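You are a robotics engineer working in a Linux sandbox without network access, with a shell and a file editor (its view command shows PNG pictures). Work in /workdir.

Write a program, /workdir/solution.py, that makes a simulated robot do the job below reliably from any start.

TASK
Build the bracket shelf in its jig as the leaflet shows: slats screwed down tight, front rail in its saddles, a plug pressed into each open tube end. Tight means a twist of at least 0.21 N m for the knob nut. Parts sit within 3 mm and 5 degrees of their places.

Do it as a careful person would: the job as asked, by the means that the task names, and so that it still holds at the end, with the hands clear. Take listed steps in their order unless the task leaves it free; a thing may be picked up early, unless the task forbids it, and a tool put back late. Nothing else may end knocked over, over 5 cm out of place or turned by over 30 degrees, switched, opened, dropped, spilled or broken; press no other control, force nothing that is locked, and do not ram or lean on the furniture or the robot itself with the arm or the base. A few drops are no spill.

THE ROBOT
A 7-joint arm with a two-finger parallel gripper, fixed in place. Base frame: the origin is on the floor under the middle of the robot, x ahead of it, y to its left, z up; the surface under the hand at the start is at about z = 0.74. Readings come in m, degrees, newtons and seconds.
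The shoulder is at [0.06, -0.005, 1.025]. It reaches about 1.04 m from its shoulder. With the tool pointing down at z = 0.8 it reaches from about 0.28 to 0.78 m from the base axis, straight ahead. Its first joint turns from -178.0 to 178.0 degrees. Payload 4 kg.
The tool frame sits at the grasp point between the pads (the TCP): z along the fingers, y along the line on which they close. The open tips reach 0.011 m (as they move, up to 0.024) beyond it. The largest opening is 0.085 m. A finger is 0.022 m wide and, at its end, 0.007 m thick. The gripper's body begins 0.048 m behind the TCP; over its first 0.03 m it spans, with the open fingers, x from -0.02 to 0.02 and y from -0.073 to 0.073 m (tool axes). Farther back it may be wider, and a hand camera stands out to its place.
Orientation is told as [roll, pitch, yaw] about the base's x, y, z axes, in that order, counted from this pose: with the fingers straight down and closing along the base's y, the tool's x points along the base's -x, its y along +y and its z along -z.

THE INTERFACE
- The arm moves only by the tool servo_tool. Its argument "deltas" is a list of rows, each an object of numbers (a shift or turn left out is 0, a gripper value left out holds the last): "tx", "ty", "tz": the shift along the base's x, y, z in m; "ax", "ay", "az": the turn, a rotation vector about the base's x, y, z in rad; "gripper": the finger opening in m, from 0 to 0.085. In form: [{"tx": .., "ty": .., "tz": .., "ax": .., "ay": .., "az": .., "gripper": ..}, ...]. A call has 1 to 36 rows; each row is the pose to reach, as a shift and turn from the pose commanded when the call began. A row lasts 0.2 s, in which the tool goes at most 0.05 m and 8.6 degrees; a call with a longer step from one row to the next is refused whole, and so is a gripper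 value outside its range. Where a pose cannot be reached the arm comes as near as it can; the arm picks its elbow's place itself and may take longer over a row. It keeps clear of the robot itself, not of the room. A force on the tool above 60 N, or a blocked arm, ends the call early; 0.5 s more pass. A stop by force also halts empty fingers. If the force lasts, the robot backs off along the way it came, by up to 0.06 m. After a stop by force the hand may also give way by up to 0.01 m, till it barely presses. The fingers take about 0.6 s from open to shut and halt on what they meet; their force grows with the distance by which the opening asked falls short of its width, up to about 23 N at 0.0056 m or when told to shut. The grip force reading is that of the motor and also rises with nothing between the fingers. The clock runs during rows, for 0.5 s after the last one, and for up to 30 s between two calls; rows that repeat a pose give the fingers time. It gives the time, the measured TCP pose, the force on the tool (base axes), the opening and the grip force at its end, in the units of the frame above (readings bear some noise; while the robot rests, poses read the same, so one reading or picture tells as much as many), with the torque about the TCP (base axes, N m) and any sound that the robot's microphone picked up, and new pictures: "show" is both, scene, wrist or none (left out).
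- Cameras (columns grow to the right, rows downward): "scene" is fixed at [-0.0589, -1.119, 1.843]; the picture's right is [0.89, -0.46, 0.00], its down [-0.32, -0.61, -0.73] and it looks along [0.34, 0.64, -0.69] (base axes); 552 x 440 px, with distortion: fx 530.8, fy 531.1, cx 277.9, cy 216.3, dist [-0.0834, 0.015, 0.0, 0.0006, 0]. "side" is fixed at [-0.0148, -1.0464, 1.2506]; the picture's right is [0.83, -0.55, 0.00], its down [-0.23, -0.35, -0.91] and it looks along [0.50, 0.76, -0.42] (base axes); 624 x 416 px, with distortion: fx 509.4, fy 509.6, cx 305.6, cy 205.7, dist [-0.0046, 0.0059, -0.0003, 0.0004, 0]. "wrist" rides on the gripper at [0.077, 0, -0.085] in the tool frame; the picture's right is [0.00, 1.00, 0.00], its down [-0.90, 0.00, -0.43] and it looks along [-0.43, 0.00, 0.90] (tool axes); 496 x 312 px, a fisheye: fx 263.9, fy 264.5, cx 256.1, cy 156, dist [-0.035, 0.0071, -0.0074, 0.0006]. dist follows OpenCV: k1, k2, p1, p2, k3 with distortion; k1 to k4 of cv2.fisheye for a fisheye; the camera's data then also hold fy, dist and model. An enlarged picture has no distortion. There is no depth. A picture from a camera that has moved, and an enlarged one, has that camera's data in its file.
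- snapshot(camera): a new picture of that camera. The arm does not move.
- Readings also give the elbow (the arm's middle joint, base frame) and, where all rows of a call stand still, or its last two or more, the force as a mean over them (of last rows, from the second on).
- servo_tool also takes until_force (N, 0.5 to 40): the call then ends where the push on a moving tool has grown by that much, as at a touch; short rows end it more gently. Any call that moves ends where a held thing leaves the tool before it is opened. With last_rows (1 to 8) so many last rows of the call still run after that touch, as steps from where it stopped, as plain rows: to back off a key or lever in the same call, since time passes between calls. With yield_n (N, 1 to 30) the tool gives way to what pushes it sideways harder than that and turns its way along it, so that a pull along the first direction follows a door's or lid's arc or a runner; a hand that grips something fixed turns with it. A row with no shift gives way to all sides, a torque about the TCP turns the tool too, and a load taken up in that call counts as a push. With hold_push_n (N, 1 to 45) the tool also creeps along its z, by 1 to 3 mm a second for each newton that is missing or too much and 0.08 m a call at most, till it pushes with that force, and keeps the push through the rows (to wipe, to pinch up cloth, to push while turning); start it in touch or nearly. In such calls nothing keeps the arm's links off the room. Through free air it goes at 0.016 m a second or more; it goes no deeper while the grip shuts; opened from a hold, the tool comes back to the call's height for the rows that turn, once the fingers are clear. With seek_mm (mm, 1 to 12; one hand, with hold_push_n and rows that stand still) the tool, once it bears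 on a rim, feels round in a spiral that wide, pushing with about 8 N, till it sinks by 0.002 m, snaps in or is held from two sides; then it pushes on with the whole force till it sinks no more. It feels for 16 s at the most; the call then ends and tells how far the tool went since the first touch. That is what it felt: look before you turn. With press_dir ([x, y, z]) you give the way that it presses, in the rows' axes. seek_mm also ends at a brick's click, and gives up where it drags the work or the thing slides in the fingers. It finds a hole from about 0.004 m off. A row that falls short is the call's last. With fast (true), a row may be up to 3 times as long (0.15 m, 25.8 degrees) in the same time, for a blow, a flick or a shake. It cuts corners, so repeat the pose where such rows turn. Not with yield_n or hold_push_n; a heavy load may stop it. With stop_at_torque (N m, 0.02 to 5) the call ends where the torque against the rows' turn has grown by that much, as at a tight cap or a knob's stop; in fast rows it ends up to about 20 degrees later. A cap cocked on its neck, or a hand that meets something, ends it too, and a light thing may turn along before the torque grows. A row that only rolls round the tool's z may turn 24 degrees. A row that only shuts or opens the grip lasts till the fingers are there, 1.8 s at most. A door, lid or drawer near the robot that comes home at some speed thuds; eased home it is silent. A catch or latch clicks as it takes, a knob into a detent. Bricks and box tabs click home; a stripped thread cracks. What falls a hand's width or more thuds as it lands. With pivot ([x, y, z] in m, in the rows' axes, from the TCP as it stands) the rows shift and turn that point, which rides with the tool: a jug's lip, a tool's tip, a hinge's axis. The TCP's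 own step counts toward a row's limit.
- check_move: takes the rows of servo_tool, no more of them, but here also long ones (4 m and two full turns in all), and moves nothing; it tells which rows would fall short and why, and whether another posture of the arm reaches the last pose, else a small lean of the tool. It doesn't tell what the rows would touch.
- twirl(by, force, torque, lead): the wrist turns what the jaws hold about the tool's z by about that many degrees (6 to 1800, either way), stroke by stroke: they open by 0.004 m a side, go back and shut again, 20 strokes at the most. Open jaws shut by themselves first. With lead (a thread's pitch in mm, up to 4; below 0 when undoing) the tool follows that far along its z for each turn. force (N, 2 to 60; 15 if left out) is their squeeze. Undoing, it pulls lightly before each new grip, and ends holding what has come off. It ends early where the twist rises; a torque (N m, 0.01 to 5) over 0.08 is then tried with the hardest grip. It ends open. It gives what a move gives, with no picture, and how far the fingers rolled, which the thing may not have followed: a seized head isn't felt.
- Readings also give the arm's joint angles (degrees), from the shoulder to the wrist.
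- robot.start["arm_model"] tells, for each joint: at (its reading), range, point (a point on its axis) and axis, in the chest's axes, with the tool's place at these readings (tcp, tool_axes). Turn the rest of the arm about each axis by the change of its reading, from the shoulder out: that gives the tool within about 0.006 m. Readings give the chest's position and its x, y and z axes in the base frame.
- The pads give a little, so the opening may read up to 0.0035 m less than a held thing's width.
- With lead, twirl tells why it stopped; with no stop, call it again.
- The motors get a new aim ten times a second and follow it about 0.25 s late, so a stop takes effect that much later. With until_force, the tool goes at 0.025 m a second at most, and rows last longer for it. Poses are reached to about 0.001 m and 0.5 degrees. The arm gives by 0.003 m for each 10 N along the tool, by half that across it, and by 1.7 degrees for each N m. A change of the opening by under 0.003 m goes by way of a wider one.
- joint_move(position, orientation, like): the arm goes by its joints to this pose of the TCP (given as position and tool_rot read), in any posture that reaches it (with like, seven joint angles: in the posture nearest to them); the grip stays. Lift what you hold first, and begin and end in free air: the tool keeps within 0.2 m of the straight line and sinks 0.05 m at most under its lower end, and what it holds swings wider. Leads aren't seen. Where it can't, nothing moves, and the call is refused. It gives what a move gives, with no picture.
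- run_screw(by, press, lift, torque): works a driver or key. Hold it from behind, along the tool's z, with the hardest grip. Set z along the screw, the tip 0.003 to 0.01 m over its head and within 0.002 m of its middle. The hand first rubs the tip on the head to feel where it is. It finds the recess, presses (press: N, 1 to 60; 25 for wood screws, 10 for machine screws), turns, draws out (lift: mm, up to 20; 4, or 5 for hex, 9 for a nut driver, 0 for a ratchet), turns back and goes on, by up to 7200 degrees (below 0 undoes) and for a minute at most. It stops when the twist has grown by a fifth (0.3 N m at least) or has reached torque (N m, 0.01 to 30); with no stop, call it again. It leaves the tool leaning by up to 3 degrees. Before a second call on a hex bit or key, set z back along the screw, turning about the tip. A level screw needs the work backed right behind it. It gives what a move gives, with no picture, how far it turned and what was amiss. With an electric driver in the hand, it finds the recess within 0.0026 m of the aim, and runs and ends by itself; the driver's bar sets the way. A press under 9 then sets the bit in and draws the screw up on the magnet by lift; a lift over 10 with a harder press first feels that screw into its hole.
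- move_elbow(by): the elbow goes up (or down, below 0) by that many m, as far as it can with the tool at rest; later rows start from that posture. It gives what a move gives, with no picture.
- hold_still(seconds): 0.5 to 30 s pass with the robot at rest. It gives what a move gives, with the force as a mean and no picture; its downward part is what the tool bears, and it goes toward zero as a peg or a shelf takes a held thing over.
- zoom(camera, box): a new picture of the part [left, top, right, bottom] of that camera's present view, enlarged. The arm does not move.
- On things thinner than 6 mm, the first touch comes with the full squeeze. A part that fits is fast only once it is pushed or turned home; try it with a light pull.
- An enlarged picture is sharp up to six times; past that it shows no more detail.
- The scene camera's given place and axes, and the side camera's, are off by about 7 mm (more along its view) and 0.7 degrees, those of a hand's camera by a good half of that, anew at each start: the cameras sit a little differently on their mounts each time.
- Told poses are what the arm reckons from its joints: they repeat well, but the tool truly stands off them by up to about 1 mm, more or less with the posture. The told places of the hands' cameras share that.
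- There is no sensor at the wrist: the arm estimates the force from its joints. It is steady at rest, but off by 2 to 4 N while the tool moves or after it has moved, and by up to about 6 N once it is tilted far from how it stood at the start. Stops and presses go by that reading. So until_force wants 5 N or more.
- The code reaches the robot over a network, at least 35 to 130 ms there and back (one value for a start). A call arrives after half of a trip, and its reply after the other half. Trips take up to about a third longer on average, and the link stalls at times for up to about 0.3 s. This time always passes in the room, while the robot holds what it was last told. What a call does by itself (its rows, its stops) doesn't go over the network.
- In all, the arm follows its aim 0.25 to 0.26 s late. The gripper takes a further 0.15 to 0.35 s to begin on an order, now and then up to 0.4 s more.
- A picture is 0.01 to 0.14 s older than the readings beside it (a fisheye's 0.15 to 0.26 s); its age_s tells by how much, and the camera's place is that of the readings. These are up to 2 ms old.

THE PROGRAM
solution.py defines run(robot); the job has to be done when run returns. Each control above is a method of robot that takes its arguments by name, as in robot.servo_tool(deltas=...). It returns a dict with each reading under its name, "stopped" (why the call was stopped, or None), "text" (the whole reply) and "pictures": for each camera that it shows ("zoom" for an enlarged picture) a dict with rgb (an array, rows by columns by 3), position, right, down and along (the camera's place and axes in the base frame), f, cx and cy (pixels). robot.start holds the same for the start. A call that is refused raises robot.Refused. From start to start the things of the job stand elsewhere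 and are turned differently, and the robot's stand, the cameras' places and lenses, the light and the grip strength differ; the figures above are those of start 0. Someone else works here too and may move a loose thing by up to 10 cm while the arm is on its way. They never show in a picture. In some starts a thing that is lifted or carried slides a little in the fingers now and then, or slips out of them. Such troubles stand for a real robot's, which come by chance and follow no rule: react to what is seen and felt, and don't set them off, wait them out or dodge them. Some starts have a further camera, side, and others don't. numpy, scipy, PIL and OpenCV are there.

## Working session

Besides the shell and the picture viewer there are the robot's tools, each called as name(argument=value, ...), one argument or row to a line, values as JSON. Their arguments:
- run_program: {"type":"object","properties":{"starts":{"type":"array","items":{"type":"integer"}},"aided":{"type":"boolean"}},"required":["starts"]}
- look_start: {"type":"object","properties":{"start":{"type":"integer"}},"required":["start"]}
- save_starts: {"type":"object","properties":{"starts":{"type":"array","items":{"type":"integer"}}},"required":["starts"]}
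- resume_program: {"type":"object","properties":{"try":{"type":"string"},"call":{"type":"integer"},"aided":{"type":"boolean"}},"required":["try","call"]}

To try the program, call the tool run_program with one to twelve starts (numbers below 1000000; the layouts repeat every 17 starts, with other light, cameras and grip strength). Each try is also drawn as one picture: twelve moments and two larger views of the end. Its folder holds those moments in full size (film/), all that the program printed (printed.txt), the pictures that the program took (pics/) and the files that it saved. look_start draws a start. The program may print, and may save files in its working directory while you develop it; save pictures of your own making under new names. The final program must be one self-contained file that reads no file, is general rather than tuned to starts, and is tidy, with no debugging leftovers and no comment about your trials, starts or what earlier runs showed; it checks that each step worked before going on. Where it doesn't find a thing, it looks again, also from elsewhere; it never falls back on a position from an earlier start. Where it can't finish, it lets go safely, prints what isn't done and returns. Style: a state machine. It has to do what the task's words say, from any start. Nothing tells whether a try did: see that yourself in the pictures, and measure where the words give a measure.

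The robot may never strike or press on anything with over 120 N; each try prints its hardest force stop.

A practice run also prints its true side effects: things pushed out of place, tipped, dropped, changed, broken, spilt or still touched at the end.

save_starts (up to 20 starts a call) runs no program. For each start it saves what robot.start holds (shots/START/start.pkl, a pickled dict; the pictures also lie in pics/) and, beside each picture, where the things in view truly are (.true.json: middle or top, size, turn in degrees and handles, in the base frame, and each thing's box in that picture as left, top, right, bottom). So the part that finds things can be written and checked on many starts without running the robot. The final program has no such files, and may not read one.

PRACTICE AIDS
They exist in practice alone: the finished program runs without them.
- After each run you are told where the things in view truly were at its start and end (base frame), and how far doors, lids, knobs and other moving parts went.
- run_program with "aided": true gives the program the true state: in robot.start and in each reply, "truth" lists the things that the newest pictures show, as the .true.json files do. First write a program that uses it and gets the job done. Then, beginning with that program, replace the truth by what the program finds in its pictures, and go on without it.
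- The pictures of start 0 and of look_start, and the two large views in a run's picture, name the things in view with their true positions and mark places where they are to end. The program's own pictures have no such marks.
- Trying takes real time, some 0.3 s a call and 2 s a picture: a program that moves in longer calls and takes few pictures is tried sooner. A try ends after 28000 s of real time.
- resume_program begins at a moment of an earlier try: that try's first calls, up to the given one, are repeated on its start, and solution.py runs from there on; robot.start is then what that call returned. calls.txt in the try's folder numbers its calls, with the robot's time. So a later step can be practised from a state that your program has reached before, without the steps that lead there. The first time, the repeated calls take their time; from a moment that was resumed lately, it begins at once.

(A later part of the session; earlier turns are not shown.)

```bash
cd /workdir; ls; wc -l src/*; cat dev/build.sh
```

```text
__pycache__
dev
old
pics
runs
shots
solution.py
src
start0
    90 src/a_geometry.py
   178 src/b_shapes.py
   230 src/c_arm.py
   288 src/d_vision.py
   141 src/e_motion.py
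   432 src/f_bench.py
   254 src/g_hand.py
   365 src/h_steps.py
   133 src/i_machine.py
  2111 total
#!/bin/sh
cd /workdir; cat src/[a-z]_*.py > solution.py
for f in "$@"; do cat dev/$f >> solution.py; done
python3 -c "import ast;ast.parse(open('/workdir/solution.py').read())" && wc -l solution.py
```

```bash
cd /workdir; cat src/f_bench.py
```

```text
# ---------------------------------------------------------------- the bench and what lies on it

TABLE = shift(z=0.74)


def blue(tint):
    return ramp(-tint[..., 1] - tint[..., 2], -0.2, 0.5)


# The cues below take tints that are counted from the bench top's.

def steel(tint):
    warmth = tint[..., 1] + tint[..., 2]
    return np.minimum(ramp(warmth, -0.1, -0.3), ramp(warmth, -0.85, -0.6))


def pine(tint):
    return ramp(tint[..., 2], 0.04, 0.13)


def red(tint):
    return ramp(tint[..., 1], 0.2, 0.5)


def black(tint):
    glossy = np.minimum(ramp(tint[..., 0], 0.3, -0.4), steel(tint - 0.05))
    return np.maximum(glossy, np.minimum(ramp(tint[..., 0], -1.1, -1.4), ramp(tint[..., 1] + tint[..., 2], -0.7, -0.5)))


def paper(tint):
    return np.minimum(ramp(tint[..., 1] + tint[..., 2], -0.05, -0.2), ramp(tint[..., 0], -0.4, -0.1))


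LOOKALIKES = {BRACKET, RAIL, PLUG, POCKET, LEAFLET, LEAFLET_STAND}, {SLAT, PEDESTAL}, {KNOB}


class Kind:
    """A kind of part: its shape, its looks, and the ways it can be laid on the bench, the handiest first.

    The shape is the same in symmetry turns about its z, and in rolls turns about its length.
    """

    def __init__(self, name, count, shape, cue, tone, rests, symmetry=1, rolls=1):
        self.name, self.count, self.shape, self.cue, self.tone = name, count, shape, cue, np.array(tone)
        self.rests, self.symmetry, self.rolls = rests, symmetry, rolls
        self.small = np.ptp(shape.corners, axis=0).max() < 0.05
        self.core = shape.core(0.0015 if self.small else 0.004)

    def righted(self, place):
        """The same place, told with the most upright of the part's like sides on top."""
        middle = self.shape.corners.mean(axis=0)
        return max((place @ about(middle, turn("x", 360 * k / self.rolls)) for k in range(self.rolls)), key=lambda twin: twin[2, 2])


def tipped(height, degrees):
    return shift(z=height) @ turn("y", degrees)


PLUG_IN_HOLDER = shift(z=0.020)

BRACKETS = Kind("bracket", 2, BRACKET, steel, WARMER,
                [*(shift(0.11, 0.11 * face, 0.0125) @ turn("x", 90 * face) for face in (-1, 1)), shift(x=0.15) @ tipped(0.0077, -37.9)])
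SLATS = Kind("slat", 2, SLAT, pine, (0, -0.2, -0.9), [np.eye(4), shift(z=0.0225) @ turn("x", 55)], symmetry=2, rolls=2)
RAILS = Kind("rail", 1, RAIL, steel, WARMER, [np.eye(4)], symmetry=2, rolls=4)
KNOBS = Kind("knob", 4, KNOB, red, LESS_RED,
             [np.eye(4), tipped(0.010, -77), tipped(0.0145, -95), tipped(0.021, 180)], symmetry=5)
PLUGS = Kind("plug", 6, PLUG, black, (0.6, 0.55, 0.55),
             [tipped(0.0122, -77.5), tipped(0.0125, -90), shift(z=0.014), tipped(0.0109, 180)], symmetry=4)

# How the parts are laid out for the job, and the turns in which they are sought.
LAID_OUT = {BRACKETS: (BRACKETS.rests[:2], range(0, 360, 3)), SLATS: (SLATS.rests[:1], range(0, 180, 2)), RAILS: (RAILS.rests, range(0, 180, 2)),
            KNOBS: (KNOBS.rests[:1], [0]), PLUGS: ([PLUG_IN_HOLDER], range(0, 90, 10))}

# Where the camera looks on a tour: a point in the jig's frame, from how far, and the yaws and leans to choose from.
TOUR = (((-0.075, 0, 0.08), 0.36, (180,), (20, 30)), ((-0.10, -0.42, 0), 0.40, (-135, -90, -45), (0, 12)),
        ((-0.06, -0.20, 0), 0.40, (-135, -90, -45), (0, 12)), ((-0.075, 0, 0.08), 0.32, (-110, -90), (15, 25)),
        ((-0.24, -0.05, 0), 0.40, (-90, -45, 0), (0, 12)), ((-0.075, 0, 0.08), 0.34, (-20, 0, 20), (-20, -10, 0)),
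        ((-0.12, 0.42, 0), 0.40, (-45, 0, 45), (0, 12)), ((-0.10, 0.22, 0), 0.40, (0, 45), (0, 12)),
        ((-0.075, 0, 0.08), 0.32, (45, 65), (15, 25)))
WIDER_TOUR = (((0.2, 0.42, 0), 0.45, (0, 30, 60), (-10, -20, -30)), ((0.2, 0.15, 0), 0.45, (-30, 0, 30), (-10, -20, -30)),
              ((-0.06, 0, 0.03), 0.5, (-90, -110, -70), (-42, -35)), ((-0.075, 0, 0.1), 0.48, (-45, 0, 45), (0, 10, -10)),
              ((-0.08, 0, 0.03), 0.42, (-30, 30, -45, 45), (-40, -30)), ((-0.06, 0, 0.03), 0.5, (90, 110, 70), (-42, -35)),
              ((0.1, -0.45, 0), 0.48, (-60, -30, 0), (-10, -20, -30)))


class Part(Thing):
    """A part of the shelf; it is loose until it has been built in."""

    def __init__(self, kind, place):
        super().__init__(kind.shape, place)
        self.kind, self.loose = kind, True

    @property
    def upright(self):
        return self.place[2, 2] > 0.95


class Bench:
    """Knows where things are, and takes the hand about among them."""

    def __init__(self, arm):
        self.arm, self.planner = arm, arm.planner
        self.jig, self.top, self.walls = (Thing(shape, np.eye(4)) for shape in (JIG, BENCH, WALLS))
        self.fixtures, self.parts = [self.jig, self.top, self.walls], []

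    def place_jig(self, place):
        self.jig.place = self.top.place = self.walls.place = place

    def things(self, *left_out):
        return [thing for thing in self.fixtures + self.parts if thing not in left_out]

    def standing(self, *left_out):
        """What rises far enough from the bench to hide things."""
        return [thing for thing in self.things(self.top, self.walls, *left_out)
                if thing.corners[:, 2].max() > self.jig.place[2, 3] + 0.06]

    def loose(self, kind):
        return [part for part in self.parts if part.kind is kind and part.loose]

    def missing(self, kind):
        return kind.count - sum(part.kind is kind for part in self.parts)

    def risk(self, points):
        """How bad a fall from some points would be: the higher and the nearer to an open edge of the bench, the worse."""
        x, y, z = apply(inv(self.jig.place), points).T
        return z + 4 * np.clip(0.05 + 0.3 * z - np.minimum(x - BENCH_AREA[0], y - BENCH_AREA[2]), 0, None)

    def heap(self, part):
        """A part, and after it the loose parts close by it from the top down."""
        points = apply(part.place, part.shape.points(0.01))
        near = [other for other in self.parts if other.loose and other is not part and other.distance(points).min() < 0.02]
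        return [part, *sorted(near, key=lambda other: -other.middle[2])]

    def buried(self, part):
        """Whether a loose part lies on this one."""
        lifted = apply(raised(part.place, 0.012), part.shape.points(0.004))
        return any(other.distance(lifted).min() < -0.004 for other in self.heap(part)[1:])

    def slides(self, part):
        """Level shifts that a part has room for; first those that leave it freest, and in easy reach."""
        points, others = apply(part.place, part.shape.points(0.01)), self.things(part, self.top)
        fixed = [thing for thing in others if thing not in self.heap(part)]
        options = []
        for frame, length in itertools.product(spun(self.jig.place, 12), (0.04, 0.08)):
            slide = length * frame[:3, 0]
            gaps = self.planner.gaps(points + np.linspace(0, 1, 9)[:, None, None] * slide, 0, fixed)
            if gaps.min() > min(gaps[0], 0) - 0.003:
                room, middle = self.planner.gaps((points + slide)[:, None], 0, others).mean(), part.middle + slide
                options.append((self.risk(middle) + 0.3 * max(norm(middle[:2]), 0.6) - room, slide))
        return [slide for _, slide in sorted(options, key=lambda option: option[0])]

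    def free_places(self, kind, rest, spacing):
        """For spots on the bench top, the nearest to the hand first, the turns in which a part has room to rest there.

        The smaller the spacing of the spots, the more turns are tried and the less room will do.
        """
        x0, x1, y0, y1 = BENCH_AREA
        room, others = spacing * (1.375 if kind.small else 0.625), self.things(self.top)
        spots = [self.jig.place @ shift(x, y) for x in np.arange(x0, x1, spacing) for y in np.arange(y0, y1, spacing)]
        turns = np.array([turned @ rest for turned in spun(np.eye(4), round(0.32 / spacing))])
        points = np.array([apply(turned, kind.shape.points(0.025)) for turned in turns])
        for spot in sorted(spots, key=lambda spot: norm(spot[:3, 3] - self.arm.aim[:3, 3])):
            x, y, z = (points + (inv(self.jig.place) @ spot)[:3, 3]).T
            inside = (np.minimum(x - x0, y - y0) - z).min(axis=0) > room / 2
            if inside.any() and self.planner.gaps(spot[None, None, :3, 3], 0, others) > room:
                free = inside & (self.planner.gaps(apply(spot, points), 0, others) > room)
                if free.any():
                    yield spot @ turns[free]

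    def cost(self, tools, onward=()):
        """How awkward it is for the arm to follow some poses and then the handiest of some onward ways."""
        balls, things = self.arm.balls(), self.things()
        cost, joints = self.planner.posture(tools, self.arm.joints, balls, things)
        if joints is None or not onward:
            return cost
        return cost + min(self.planner.posture(way, joints, balls, things)[0] for way in onward)

    def ways_out(self, tool):
        """Straight ways from a pose into the open, the best first."""
        balls, things = self.arm.balls(), self.things()
        back = -tool[:3, 2]
        ways = [UP, back, back * (1, 1, 0) + 0.05 * UP] + [frame[:3, 0] + 0.1 * UP for frame in spun(self.jig.place, 8)]
        options = []
        for way in ways:
            line = [pose(length * way / norm(way)) @ tool for length in np.arange(0, 0.25, 0.01)]
            gaps = self.planner.hand_gap(line, balls, things)
            options += [(gaps[end] - gaps[0] - 0.001 * end, line[:end + 1:2]) for end in (4, 8, 12, 18, 24)
                        if gaps[:end].min() > min(gaps[0] - MM, 0.008)]
        return [line for gain, line in sorted(options, key=lambda option: -option[0]) if gain > 0]

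    def withdraw(self):
        """Takes the hand straight out into the open, if it is not there."""
        arm = self.arm
        for line in self.ways_out(arm.aim):
            if self.planner.can_follow(arm.joints, line, arm.balls(), self.things()):
                return arm.line(line[-1], step=0.015)

    def get_to(self, tools):
        """Takes the tool to the first of some poses, in a posture from which it can follow the rest; tells whether there was a way."""
        arm, things = self.arm, self.things()

        def posture(poses):
            return self.planner.posture(poses, arm.joints, arm.balls(), things)[1]

        joints = posture(tools)
        if joints is None or arm.travel(tools[0], joints, things, self.risk):
            return joints is not None
        self.withdraw()
        entries = ((line[-1], posture([*line[::-1], *tools])) for line in [*self.ways_out(tools[0]), tools[:1]])
        for entry, joints in itertools.islice((pair for pair in entries if pair[1] is not None), 3):
            if arm.travel(entry, joints, things, self.risk):
                arm.line(tools[0], step=0.015)
                return True
        return False

    def go(self, tools):
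        if not self.get_to(tools):
            raise Setback("there is no free way for the arm")

    def look_from(self, tools, points=None):
        """A view from the handiest of some poses, or None if none can be reached."""
        gaps = self.planner.hand_gap(tools, self.arm.balls(), self.things())
        costs = np.array([self.cost([tool]) if gap > 0.025 else np.inf for tool, gap in zip(tools, gaps)])
        costs += [(slant(tool) / 15) ** 2 for tool in tools]
        for index in np.argsort(costs)[:2]:
            if np.isfinite(costs[index]) and self.get_to([tools[index]]):
                return self.arm.look(points)
        return None

    @contextlib.contextmanager
    def keeping_clear_of(self, *things):
        self.fixtures += things
        try:
            yield
        finally:
            self.fixtures = [thing for thing in self.fixtures if thing not in things]

    def tour(self, stops):
        """Views from well above anything that may lie on the bench."""
        self.arm.open_to(0.085)
        with self.keeping_clear_of(Thing(UNSEEN, self.jig.place)):
            views = [self.look_from([viewpoint(self.jig.place @ pose(point), distance, yaw, lean) for yaw in yaws for lean in leans])
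                     for point, distance, yaws, leans in stops]
        return [view for view in views if view]

    def close_ups(self, part, count=3):
        """Enlarged views of a part from directions well apart, with as little in the way as may be."""
        middle, core, others = part.middle, apply(part.place, part.kind.core), self.things(part)
        frame = pose(middle, self.jig.place[:3, :3])
        around = np.vstack([part.corners + step for step in (-0.015, 0.015)])
        tools = [viewpoint(frame, distance, yaw, lean) for distance in ((0.2, 0.28, 0.4) if part.kind.small else (0.3, 0.38))
                 for yaw in range(0, 360, 30) for lean in (25, 0, -25, -45)]
        eyes = np.array([(tool @ MOUNT)[:3, 3] for tool in tools])
        open_view = np.array([np.mean(~np.any([other.hides(core, eye) for other in others], axis=0)) for eye in eyes])
        distances = norm(eyes - middle, axis=1)
        directions, merit, views = (eyes - middle) / distances[:, None], open_view - distances, []
        while len(views) < count and merit.max() > -0.1:
            best = np.flatnonzero(merit > merit.max() - 0.15)
            view = self.look_from([tools[index] for index in best], around)
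            if view is None:
                merit[best] = -1
            else:
                views.append(view)
                way = view.camera[:3, 3] - middle
                merit -= 2 * np.clip(directions @ way / norm(way) - 0.6, 0, None)
        return views


class Finder:
    """Finds the jig and the parts in the hand camera's views, and enters them on the bench."""

    def __init__(self, bench):
        self.bench, self.arm = bench, bench.arm
        self.wood = None    # the bench top's tint

    def spot_jig(self, picture):
        """Finds about where the jig stands from a picture of the whole scene."""
        view = View(picture, camera_place(picture))
        found = Plan([view], TABLE, (0, 1.0, -0.9, 0.6), 0.011, 0.006).search(blue, JIG, np.eye(4), range(0, 360, 5), band=0.015)
        if not found:
            raise Setback("the jig is not in sight")
        turned = [found[0][1] @ about((-0.078, 0, 0), turn("z", angle)) for angle in (0, 90, 180, 270)]
        self.bench.place_jig(max((cover(view, blue(tints(view.rgb)), JIG, place) for place in turned), key=lambda pair: pair[0])[1])

    def calibrate(self, views):
        """Finds the jig exactly, and how the hand camera sits: the jig tells its turn, the fingers its shift."""
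        place = cover(views[0], blue(tints(views[0].rgb)), JIG, self.bench.jig.place)[1]
        place, agreement, error = fit_edges(views, JIG, place, (10, 10, 1, 0, 0, 2), (15, 10, 6, 4, 2), WARMER,
                                            mount_doubt=(4, 4, 5, 0.5, 0.5, 0.5))
        for _ in range(3):
            fingers = [View(view.picture, MOUNT @ self.arm.mount_error @ error) for view in views]
            shifted = fit_edges(fingers, pad_edges(self.arm.opening), np.eye(4), np.zeros(6), (2, 1, 0.7), BRIGHTER,
                                mount_doubt=(2, 2, 2, 0, 0, 0))[2]
            for view in views:
                view.camera = view.camera @ shifted
            place, agreement, turned = fit_edges(views, JIG, place, (3, 3, 3, 0.1, 0.1, 1), (3, 1.5, 1.5), WARMER,
                                                 mount_doubt=(0, 0, 0, 0.5, 0.5, 0.5))
            error = error @ shifted @ turned
        if agreement < 0.5:
            raise Setback("the jig is not where the fixed camera shows it")
        self.bench.place_jig(place)
        self.arm.mount_error = self.arm.mount_error @ error

    def find_leaflet(self, views):
        jig = self.bench.jig
        plan = Plan(views, jig.place, BENCH_AREA, 0, 0.004, [jig])
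        self.wood = np.median(plan.tints[plan.seen], axis=0)
        feet = plan.search(lambda tint: paper(tint - self.wood), LEAFLET_FOOT, np.eye(4), range(-30, 31, 2), band=0.012)
        fits = [fit_edges(views, LEAFLET, foot @ LEAFLET_LEAN, (10, 10, 0, 0, 2, 3), (20, 10, 5, 3), things=[jig], axes=foot)
                for _, foot in feet[:5]]
        place, agreement, _ = max(fits, key=lambda result: result[1], default=(None, 0, None))
        if agreement > 0.45:
            self.bench.fixtures += [Thing(LEAFLET, place), Thing(LEAFLET_STAND, place @ inv(LEAFLET_LEAN))]

    def evidence(self, view, part):
        """What each pixel says for or against a part being there; steel mirrors its surroundings, so little speaks against it."""
        bench, cue = self.bench, part.kind.cue
        group = next(group for group in LOOKALIKES if part.shape in group)
        explained = view.silhouette([view.hand] + [thing for thing in bench.things(part) if thing.shape in group], margin=1)
        evidence = cue(tints(view.rgb) - self.wood)
        counted = view.silhouette([Thing(BENCH_TILES, bench.top.place)]) & ~explained
        return cv2.morphologyEx(np.where(evidence < 0, 0.7 if cue is steel else 2, counted) * evidence, cv2.MORPH_OPEN, np.ones((3, 3)))

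    def colour_share(self, part, views):
        """How much of a part shows its colour in the views, as far as it is in sight."""
        core, others = apply(part.place, part.kind.core), self.bench.things(part, self.bench.top)
        cues = np.concatenate([map_coordinates(part.kind.cue(tints(view.rgb) - self.wood), view.pixels(core).T[::-1], order=0)
                               [view.shows(core, others)] for view in views])
        return np.mean(cues > 0) if len(cues) else 0.0

    def tone(self, part):
        """The change of colour across a part's outline, which is known only where it lies on the bare bench top."""
        jig = self.bench.jig
        return part.kind.tone * (part.corners[:, 2].max() < jig.place[2, 3] + 0.04 and jig.distance(part.middle) > 0.025)

    def fit(self, part, views, guesses, doubt, reaches, others):
        """The place and agreement of a part's edges from each guess; the best is also tried slid along its length."""
        def fitted(guess):
            axes = pose(Thing(part.shape, guess).middle, self.bench.jig.place[:3, :3])
            return fit_edges(views, part.shape, guess, doubt, reaches, self.tone(part), others, axes)[:2]

        fits = list(map(fitted, guesses))
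        best = int(np.argmax([agreement for _, agreement in fits]))
        slid = slid_along(views, part.shape, fits[best][0], self.tone(part), others)
        if slid is not fits[best][0]:
            fits[best] = fitted(slid)
        return fits

    def confirm(self, part, views, doubt=3.0):
        """Tells whether a part at rest is seen at about its known place, and if so corrects that."""
        views = sorted(views, key=lambda view: norm(view.camera[:3, 3] - part.middle))[:3]
        tilt, spin = 0 if self.tone(part).any() else 2, 30 if part.kind is KNOBS else 4
        (place, agreement), = self.fit(part, views, [part.place], (doubt, doubt, 0.7, tilt, tilt, spin), (2 * doubt, doubt, 2, 1.2, 1),
                                       self.bench.standing(part))
        known, part.place = part.place, place
        if agreement < 0.35 or self.colour_share(part, views) < 0.4:
            part.place = known
        return part.place is place

    def find_laid_out(self, views):
        """Enters the parts that lie the way they are laid out for the job."""
        bench = self.bench
        plan = Plan(views, bench.jig.place, BENCH_AREA, 0.02, 0.003, bench.standing())
        for kind, (rests, turns) in LAID_OUT.items():
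            found = [pair for rest in rests for pair in plan.search(lambda tint: kind.cue(tint - self.wood), kind.shape, rest, turns)]
            for score, place in sorted(found, key=lambda pair: -pair[0]):
                if not bench.missing(kind) or score < 0.45:
                    break
                part, points = Part(kind, place), apply(place, kind.shape.points(0.008))
                overlap = max((np.mean(other.distance(points) < 0.002) for other in bench.parts), default=0)
                if overlap < 0.15 and self.confirm(part, views, 4.0):
                    bench.parts.append(part)
        bench.fixtures += [Thing(PEDESTAL, plug.place) for plug in bench.loose(PLUGS)]

    def survey(self):
        """The first look over the bench."""
        views = self.bench.tour(TOUR)
        if len(views) < 4:
            raise Setback("the bench cannot be looked over")
        self.calibrate(views)
        self.find_leaflet(views)
        self.find_laid_out(views)

    def hull(self, part, views, low, high, cell):
        """The support for a part within some limits in the jig's frame."""
        bench, evidences = self.bench, [self.evidence(view, part) for view in views]
        return Hull(views, evidences, bench.jig.place, low, high, cell, bench.things(part, bench.top, bench.walls))

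    def identify(self, part, overviews=()):
        """Looks closely round the known place of a part; tells whether it is there, however it lies, and if so corrects its place."""
        bench, kind = self.bench, part.kind
        views = bench.close_ups(part)
        if len(views) < 2:
            return False
        corners = apply(inv(bench.jig.place), part.corners)
        margin, cell, more = (0.02, 0.0012, ()) if kind.small else (0.05, 0.004, overviews)
        hull = self.hull(part, [*views, *more], np.maximum(corners.min(axis=0) - margin, (-1, -1, 0)), corners.max(axis=0) + margin, cell)
        fits = self.fit(part, views, [place for _, place in hull.search(kind.core, 12)], (3, 3, 3, 8, 8, 8),
                        (4, 3, 2, 1.5, 1) if kind.small else (10, 7, 5, 3, 2, 1.5), bench.things(part, bench.top))
        place, agreement = max(fits, key=lambda fit: fit[1] + hull.score(kind.core, fit[0]))
        part.place = kind.righted(place)
        return agreement > 0.35 and self.colour_share(part, views) > (0.8 if kind.small else 0.4)

    def hunt(self, kind, views):
        """Enters the missing parts of a kind, wherever and however they have come to lie."""
        bench = self.bench
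        hull = self.hull(Part(kind, np.eye(4)), views, *BENCH_SPACE, 0.007)
        for _ in range(10):
            score, place = hull.search(kind.core, 1)[0]
            if not bench.missing(kind) or score < 0.05:
                break
            part = Part(kind, place)
            hull.clear(part)
            bench.parts.append(part)
            seen = False
            try:
                seen = self.identify(part, views)
            finally:
                if not seen:
                    bench.parts.remove(part)

    def search(self):
        """Looks over the bench anew: forgets the loose parts that have gone, and finds the missing ones."""
        bench = self.bench
        views = bench.tour(TOUR + WIDER_TOUR)
        if not any(thing.shape is LEAFLET for thing in bench.fixtures):
            self.find_leaflet(views)
        bench.parts = [part for part in bench.parts if not part.loose or self.confirm(part, views) or self.identify(part, views)]
        for kind in filter(bench.missing, LAID_OUT):
            self.hunt(kind, views)
```

```bash
cd /workdir; cat src/g_hand.py
```

```text
# ---------------------------------------------------------------- handling parts

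def from_above(point, yaw, width):
    """A grasp straight down with the fingertips at a point and the camera towards yaw."""
    return pose(point) @ turn("z", yaw) @ DOWN @ shift(z=-fingertip(width))


def over_floor(tool, balls):
    """Whether the hand stays above the floor of the frame that its pose is given in."""
    return slant(tool) < 70 and (apply(tool, balls[:, :3])[:, 2] - balls[:, 3]).min() > 0.5 * MM


class Grip:
    """A way to take a part.

    A grasp is a demerit and the pose of the tool in the part's frame. The hand comes with
    that opening, takes a last look from hover away, and shuts on that width.
    """

    def __init__(self, grasps, width, opening, hover):
        self.grasps, self.width, self.opening, self.hover = grasps, width, opening, hover

    def suiting(self, rest, allowed):
        """This grip with only the grasps whose pose is allowed once the part is at rest; the more upright there, the better."""
        grasps = [(demerit + (slant(rest @ grasp) / 15) ** 2, grasp) for demerit, grasp in self.grasps if allowed(rest @ grasp)]
        return Grip(grasps, self.width, self.opening, self.hover)


def pinches(frames, depths, width, opening, hover):
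    """A roomy and a tight grip that close along the y of one of some frames, from any side, with the fingertips one of some depths past its origin."""
    grasps = [(4 * i + 4 * j, frame @ turn("y", tilt) @ from_above((0, 0, -depth * MM), yaw, width))
              for i, frame in enumerate(frames) for j, depth in enumerate(depths) for tilt in range(0, 360, 15) for yaw in (0, 180)]
    return [Grip(grasps, width, opening, hover), Grip(grasps, width, width + 0.006, hover)]


BRACKET_BY_SIDE = Grip([(abs(tilt) + yaw / 45, shift(-0.076, 0, 0.1875) @ turn("x", 90 * face) @ turn("y", tilt)
                         @ from_above((0, 0, (abs(tilt) / 5.5 - 9.5) * MM), yaw, 0.025))
                        for yaw in (0, 180) for face in (1, -1) for tilt in (0, -15, 15, -30, 30)], 0.025, 0.045, 0.1)
BRACKET_BY_TOP = Grip([(0, from_above((-0.076, 0, 0.179), 0, 0.025))], 0.025, 0.06, 0.09)
SLAT_BY_EDGES = Grip([(2 * i + 6 * j, from_above((x, 0, z), 0, 0.055))
                      for i, x in enumerate((0.032, 0.05, 0.01)) for j, z in enumerate((0.003, 0.0075))], 0.055, 0.065, 0.08)
RAIL_BY_MIDDLE = Grip([(8 * i, from_above((x, 0, 0.008), 0, 0.025)) for i, x in enumerate((0, 0.03))], 0.025, 0.042, 0.1)
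KNOB_BY_HEAD = Grip([(0, from_above((0, 0, 0.009), yaw, 0.029)) for yaw in (90, -90)], 0.029, 0.045, 0.06)
PLUG_BY_TOP = Grip([(0, from_above((0, 0, 0.002), 0, 0.025))], 0.025, 0.042, 0.05)
PLUG_ASLANT = Grip([(0, shift(-0.003, 0, 0.0105) @ turn("y", 50) @ from_above((0, 0, 0), 180, 0.025))], 0.025, 0.042, 0.05)
PLUG_BY_SIDE = Grip([(0, shift(-0.0095, 0, 0.0135) @ turn("y", 90) @ from_above((0, 0, 0), 180, 0.025))], 0.025, 0.042, 0.05)
PLUG_AGAINST_TUBE = Grip([(0, shift(0.0057, 0, -0.0048) @ turn("y", 70) @ from_above((0, 0, 0), yaw, 0.04)) for yaw in (90, -90)], 0.04, 0.052, 0.04)

# The grip that a part is laid ready for, and the grips for one that lies awkwardly.
HANDY = {BRACKETS: BRACKET_BY_SIDE, SLATS: SLAT_BY_EDGES, RAILS: RAIL_BY_MIDDLE, KNOBS: KNOB_BY_HEAD, PLUGS: PLUG_BY_SIDE}
ANYHOW = {
    BRACKETS: pinches([shift(x, 0, 0.1875) @ turn("x", roll) for x in (-0.076, -0.11, -0.036) for roll in (90, 0)]
                      + [shift(z=z) @ turn("z", spin) for z in (0.145, 0.1) for spin in (90, 0)], (9, 4), 0.025, 0.045, 0.1),
    SLATS: pinches([shift(x, 0, 0.0075) for x in (0, 0.04, 0.075)], (4, 0), 0.055, 0.065, 0.08)
    + pinches([shift(x, y, 0.0075) @ turn("x", 90) for x in (0, 0.04, 0.075) for y in (-0.015, 0.015)], (8,), 0.015, 0.032, 0.08),
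    RAILS: pinches([shift(x, 0, 0.0125) @ turn("x", roll) for x in (0, 0.035, 0.07) for roll in (0, 90)], (8, 3), 0.025, 0.042, 0.1),
    KNOBS: pinches([shift(z=z) @ turn("z", spin) for z in (0.0155, 0.012) for spin in (90, 0)], (7, 2), 0.029, 0.04, 0.06)
    + pinches([shift(z=0.0105) @ turn("x", 90)], (7, 2), 0.021, 0.036, 0.06),
    PLUGS: pinches([shift(z=z) for z in (0.0055, 0.0095, 0.0015)], (7, 3, 0), 0.025, 0.042, 0.05)
    + pinches([shift(z=-0.0015) @ turn("x", 90)], (7, 3), 0.025, 0.042, 0.05),
}


class Hand:
    """Picks parts up, keeps an eye on them, and lets them go."""

    def __init__(self, finder):
        self.finder, self.bench, self.arm = finder, finder.bench, finder.arm
        self.origin = None      # the place that the held part was taken from

    def choices(self, part, grip, goals=()):
        """Pairs of the part's place and a grasp on it that is clear of other things; first the handiest, here and at one of the goals."""
        bench, gap, options = self.bench, self.bench.planner.hand_gap, []
        wide, shut, floor = hand_balls(grip.opening), hand_balls(grip.width), inv(bench.jig.place)
        for place, (demerit, grasp) in itertools.product(spun(part.place, part.kind.symmetry), grip.grasps):
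            tool = place @ grasp
            if over_floor(floor @ tool, shut) and over_floor(floor @ tool, wide):
                down = [tool @ shift(z=-back) for back in (grip.hover, 0.6 * grip.hover, 0.03, 0.015, 0)]
                up = [raised(tool, height) for height in (0, 0.025, 0.05)]
                room = min(gap(down, wide, bench.things(bench.top)).min(), gap(up, shut, bench.things(part, bench.top)).min())
                if room > 1.2 * MM:
                    options.append((demerit + 60 / (room / MM + 1) + (slant(tool) / 15) ** 2, [down[0], tool, up[-1]], place, grasp))
        costed = (((penalty + bench.cost(way, [[raised(goal @ grasp, 0.05), goal @ grasp] for goal in goals])), place, grasp)
                  for penalty, way, place, grasp in sorted(options, key=lambda option: option[0]))
        reachable = itertools.islice((option for option in costed if np.isfinite(option[0])), 12)
        return [option[1:] for option in sorted(reachable, key=lambda option: option[0])]

    def pick(self, part, grip, goals=(), away=UP):
        """Takes a part that is to go to one of some places, after a last look at it; tells whether the grip can get at it."""
        arm, bench, name = self.arm, self.bench, part.kind.name
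        for place, grasp in [] if bench.buried(part) else self.choices(part, grip, goals)[:4]:
            arm.open_to(grip.opening)
            tool = place @ grasp
            if bench.get_to([tool @ shift(z=-grip.hover), tool, raised(tool, 0.05)]):
                break
        else:
            return False
        part.place, expected = place, part.middle
        if not self.finder.confirm(part, [arm.look(part.corners)], 2.5) or norm(part.middle - expected) > 0.012:
            raise Setback(f"the {name} is no longer where it was seen")
        tool = part.place @ grasp
        arm.line(tool @ shift(z=-0.035))
        if arm.feel(tool, 10):
            raise Setback(f"the fingers met something beside the {name}")
        arm.open_to(0)
        if not -0.004 < arm.opening - grip.width < 0.003:
            raise Setback(f"the fingers shut to {arm.opening / MM:.0f} mm on the {name}")
        self.origin = part.place
        bench.parts.remove(part)
        bench.fixtures += [Thing(POCKET, holder.place) for holder in bench.fixtures
                           if holder.shape is PEDESTAL and apart(holder.place, part.place)[0] < 0.01]
        arm.held, arm.grasp = part, grasp @ pose((inv(tool) @ arm.tool)[:3, 3] * [1, 0, 1])
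        arm.line(pose(0.05 * away) @ arm.aim, step=0.012)
        return True

    def reach(self, places, grip):
        """Brings the open fingers round a seated part, which is at any of some places."""
        arm = self.arm
        ways = [[place @ grasp @ shift(z=-back) for back in (0.04, 0)] for place in places for demerit, grasp in grip.grasps if not demerit]
        way = min(ways, key=self.bench.cost)
        arm.open_to(grip.opening)
        self.bench.go(way)
        if arm.feel(way[-1], 10):
            raise Setback("the fingers met something")

    def carry(self, places, offset):
        """Brings the held part near the handiest of some places, the tool offset along its own axes; gives that place."""
        ways = [[place @ self.arm.grasp @ pose(offset), place @ self.arm.grasp] for place in places]
        best = int(np.argmin([self.bench.cost(way) for way in ways]))
        self.bench.go(ways[best])
        return places[best]

    def check_grasp(self, view):
        """Corrects how the held part sits in the fingers, where it may have slid or pivoted."""
        arm, part = self.arm, self.arm.held
        expected, pads = arm.aim @ inv(arm.grasp), arm.aim @ shift(z=0.015)
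        spin = 10 if part.kind is KNOBS else 1
        fits = [fit_edges([view], part.shape, expected, (1.5, 0.5, 0.4, 0.5, 1, spin), (3, 2, 1, 0.7), axes=pads)]
        if fits[0][1] < 0.65 or apart(fits[0][0], expected)[0] > 0.0013:
            fits += [fit_edges([view], part.shape, pads @ shift(z=sag) @ turn("y", pivot) @ inv(pads) @ expected,
                               (4, 0.5, 3, 0.5, 4, spin), (8, 5, 3, 2, 1, 0.7), axes=pads) for sag in (0, 0.005) for pivot in (0, -8, 8)]
        place, agreement, _ = max(fits, key=lambda result: result[1] + 0.08 * (result is fits[0]))
        slid = slid_along([view], part.shape, place)
        if agreement > 0.4 or slid is not place:
            part.place, arm.grasp = slid, inv(slid) @ arm.aim
        if part.place is not place:
            raise Setback(f"the {part.kind.name} has shifted in the fingers")

    def lower(self, place, above, force):
        """Sets the held part down from that far above a place; tells how far short of it the part has stopped."""
        arm = self.arm
        goal = place @ arm.grasp
        arm.settle(raised(goal, above))
        arm.feel(raised(goal, -0.003), force, step=0.004)
        return arm.short_of(goal, -UP)

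    def hand_over(self):
        """Counts the held part as lying where it now is."""
        arm = self.arm
        if arm.held:
            arm.held.place = arm.tool @ inv(arm.grasp)
            self.bench.parts.append(arm.held)
            arm.held = None

    def release(self, back=0.05):
        """Opens the fingers and draws them back."""
        arm = self.arm
        self.hand_over()
        arm.open_to(min(arm.opening + 0.016, 0.065))
        arm.line(arm.aim @ shift(z=-back), step=0.015)

    def free_place(self, rest, spacing):
        """A new place where the held part can lie on the bench the way rest says, handy for this grasp and for the next; or None."""
        arm, bench, kind = self.arm, self.bench, self.arm.held.kind
        balls, others = arm.balls(arm.opening + 0.02), bench.things(bench.top)
        handy = HANDY[kind].suiting(rest, lambda tool: slant(tool) < 40).grasps
        next_grasp = min(handy, key=lambda pair: pair[0], default=(0, arm.grasp))[1]
        best = np.inf, None
        for rank, places in enumerate(bench.free_places(kind, rest, spacing)):
            if 2 * rank > best[0] - 10:
                break
            for place in places:
                way, onward = ([raised(tool, 0.05), tool, tool @ shift(z=-back)]
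                               for tool, back in ((place @ arm.grasp, 0.05), (place @ next_grasp, 0.12)))
                if norm(place - self.origin) > 0.03 and bench.planner.hand_gap(way + onward, balls, others).min() > 0.375 * spacing:
                    best = min(best, (2 * rank + bench.cost(way, [onward]), place), key=lambda pair: pair[0])
        return best[1]

    def put_down(self, *to_come):
        """Lays the held part on the bench, clear of things to come and as handily as its grasp allows; or else where it was taken."""
        arm, part = self.arm, self.arm.held
        rests = [twin for rest in part.kind.rests for twin in spun(rest, part.kind.symmetry)
                 if over_floor(raised(twin @ arm.grasp, 0.003), hand_balls(arm.opening))]
        with self.bench.keeping_clear_of(*to_come):
            places = (self.free_place(rest, spacing) for rest in rests for spacing in (0.04, 0.02))
            place = next((place for place in places if place is not None), self.origin)
        self.bench.go([raised(place @ arm.grasp, 0.05), place @ arm.grasp])
        self.lower(place, 0.025, 6)
        self.release()
        part.place = place

    def take_anyhow(self, part):
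        """Takes a part in whatever way lets it be laid down most handily; tells whether it can be got at."""
        for rest, grip in itertools.product(part.kind.rests, ANYHOW[part.kind]):
            balls = hand_balls(grip.width)
            if self.pick(part, grip.suiting(rest, lambda tool: over_floor(tool, balls))):
                return True
        return False

    def drag(self, part):
        """Presses the shut fingertips on a part and draws it into the open; tells whether they can get at it."""
        arm, bench, balls = self.arm, self.bench, hand_balls(0)
        top = max(apply(part.place, part.shape.points(0.006)), key=lambda point: point[2] - norm((point - part.middle)[:2]))
        tools = [pose(top) @ turn("z", yaw) @ turn("y", tilt) @ from_above((0, 0, 0), 0, 0)
                 for yaw in range(0, 360, 30) for tilt in (0, 20, -20, 40, -40, 55, -55)]
        arm.open_to(0)
        for slide in bench.slides(part)[:8]:
            ways = [[pose(share * slide + height * UP) @ tool for share, height in ((0, 0.03), (0, 0.004), (0.5, 0.004), (1, 0.004), (1, 0.03))]
                    for tool in tools]
            free = [way for way in ways if bench.planner.hand_gap(way, balls, bench.things(part, bench.top)).min() > 2 * MM]
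            way = min(free, key=lambda way: bench.cost(way) + (slant(way[0]) / 15) ** 2, default=None)
            if way and bench.get_to(way):
                break
        else:
            return False
        if arm.feel(raised(way[1], -0.012), 6, step=0.003):
            arm.follow(between(arm.aim, pose(slide) @ arm.aim, 0.004, 1), hold_push_n=8, press_dir=(-UP).tolist())
            arm.aim, part.place = arm.tool, pose(slide) @ part.place
        arm.line(raised(arm.aim, 0.03))
        bench.withdraw()
        arm.open_to(0.06)
        return True

    def make_way(self, part, *to_come):
        """Lays a part, or else one that is heaped with it, in the open, or drags one there; tells whether any can be got at."""
        heap = self.bench.heap(part)
        moved = next(filter(self.take_anyhow, heap), None) or next(filter(self.drag, heap), None)
        if self.arm.held:
            self.put_down(*to_come)
        if moved and not self.finder.identify(moved):
            raise Setback(f"the {moved.kind.name} is not where it was left")
        return moved is not None

    def clear(self, away):
        """Gets the hand empty and into the open; what it holds is first drawn away in that direction."""
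        arm = self.arm
        if arm.held:
            arm.feel(pose(0.04 * away) @ arm.aim, 15)
            self.put_down()
        elif arm.shut:
            arm.open_to(min(arm.opening + 0.016, 0.065))
        self.bench.withdraw()
```

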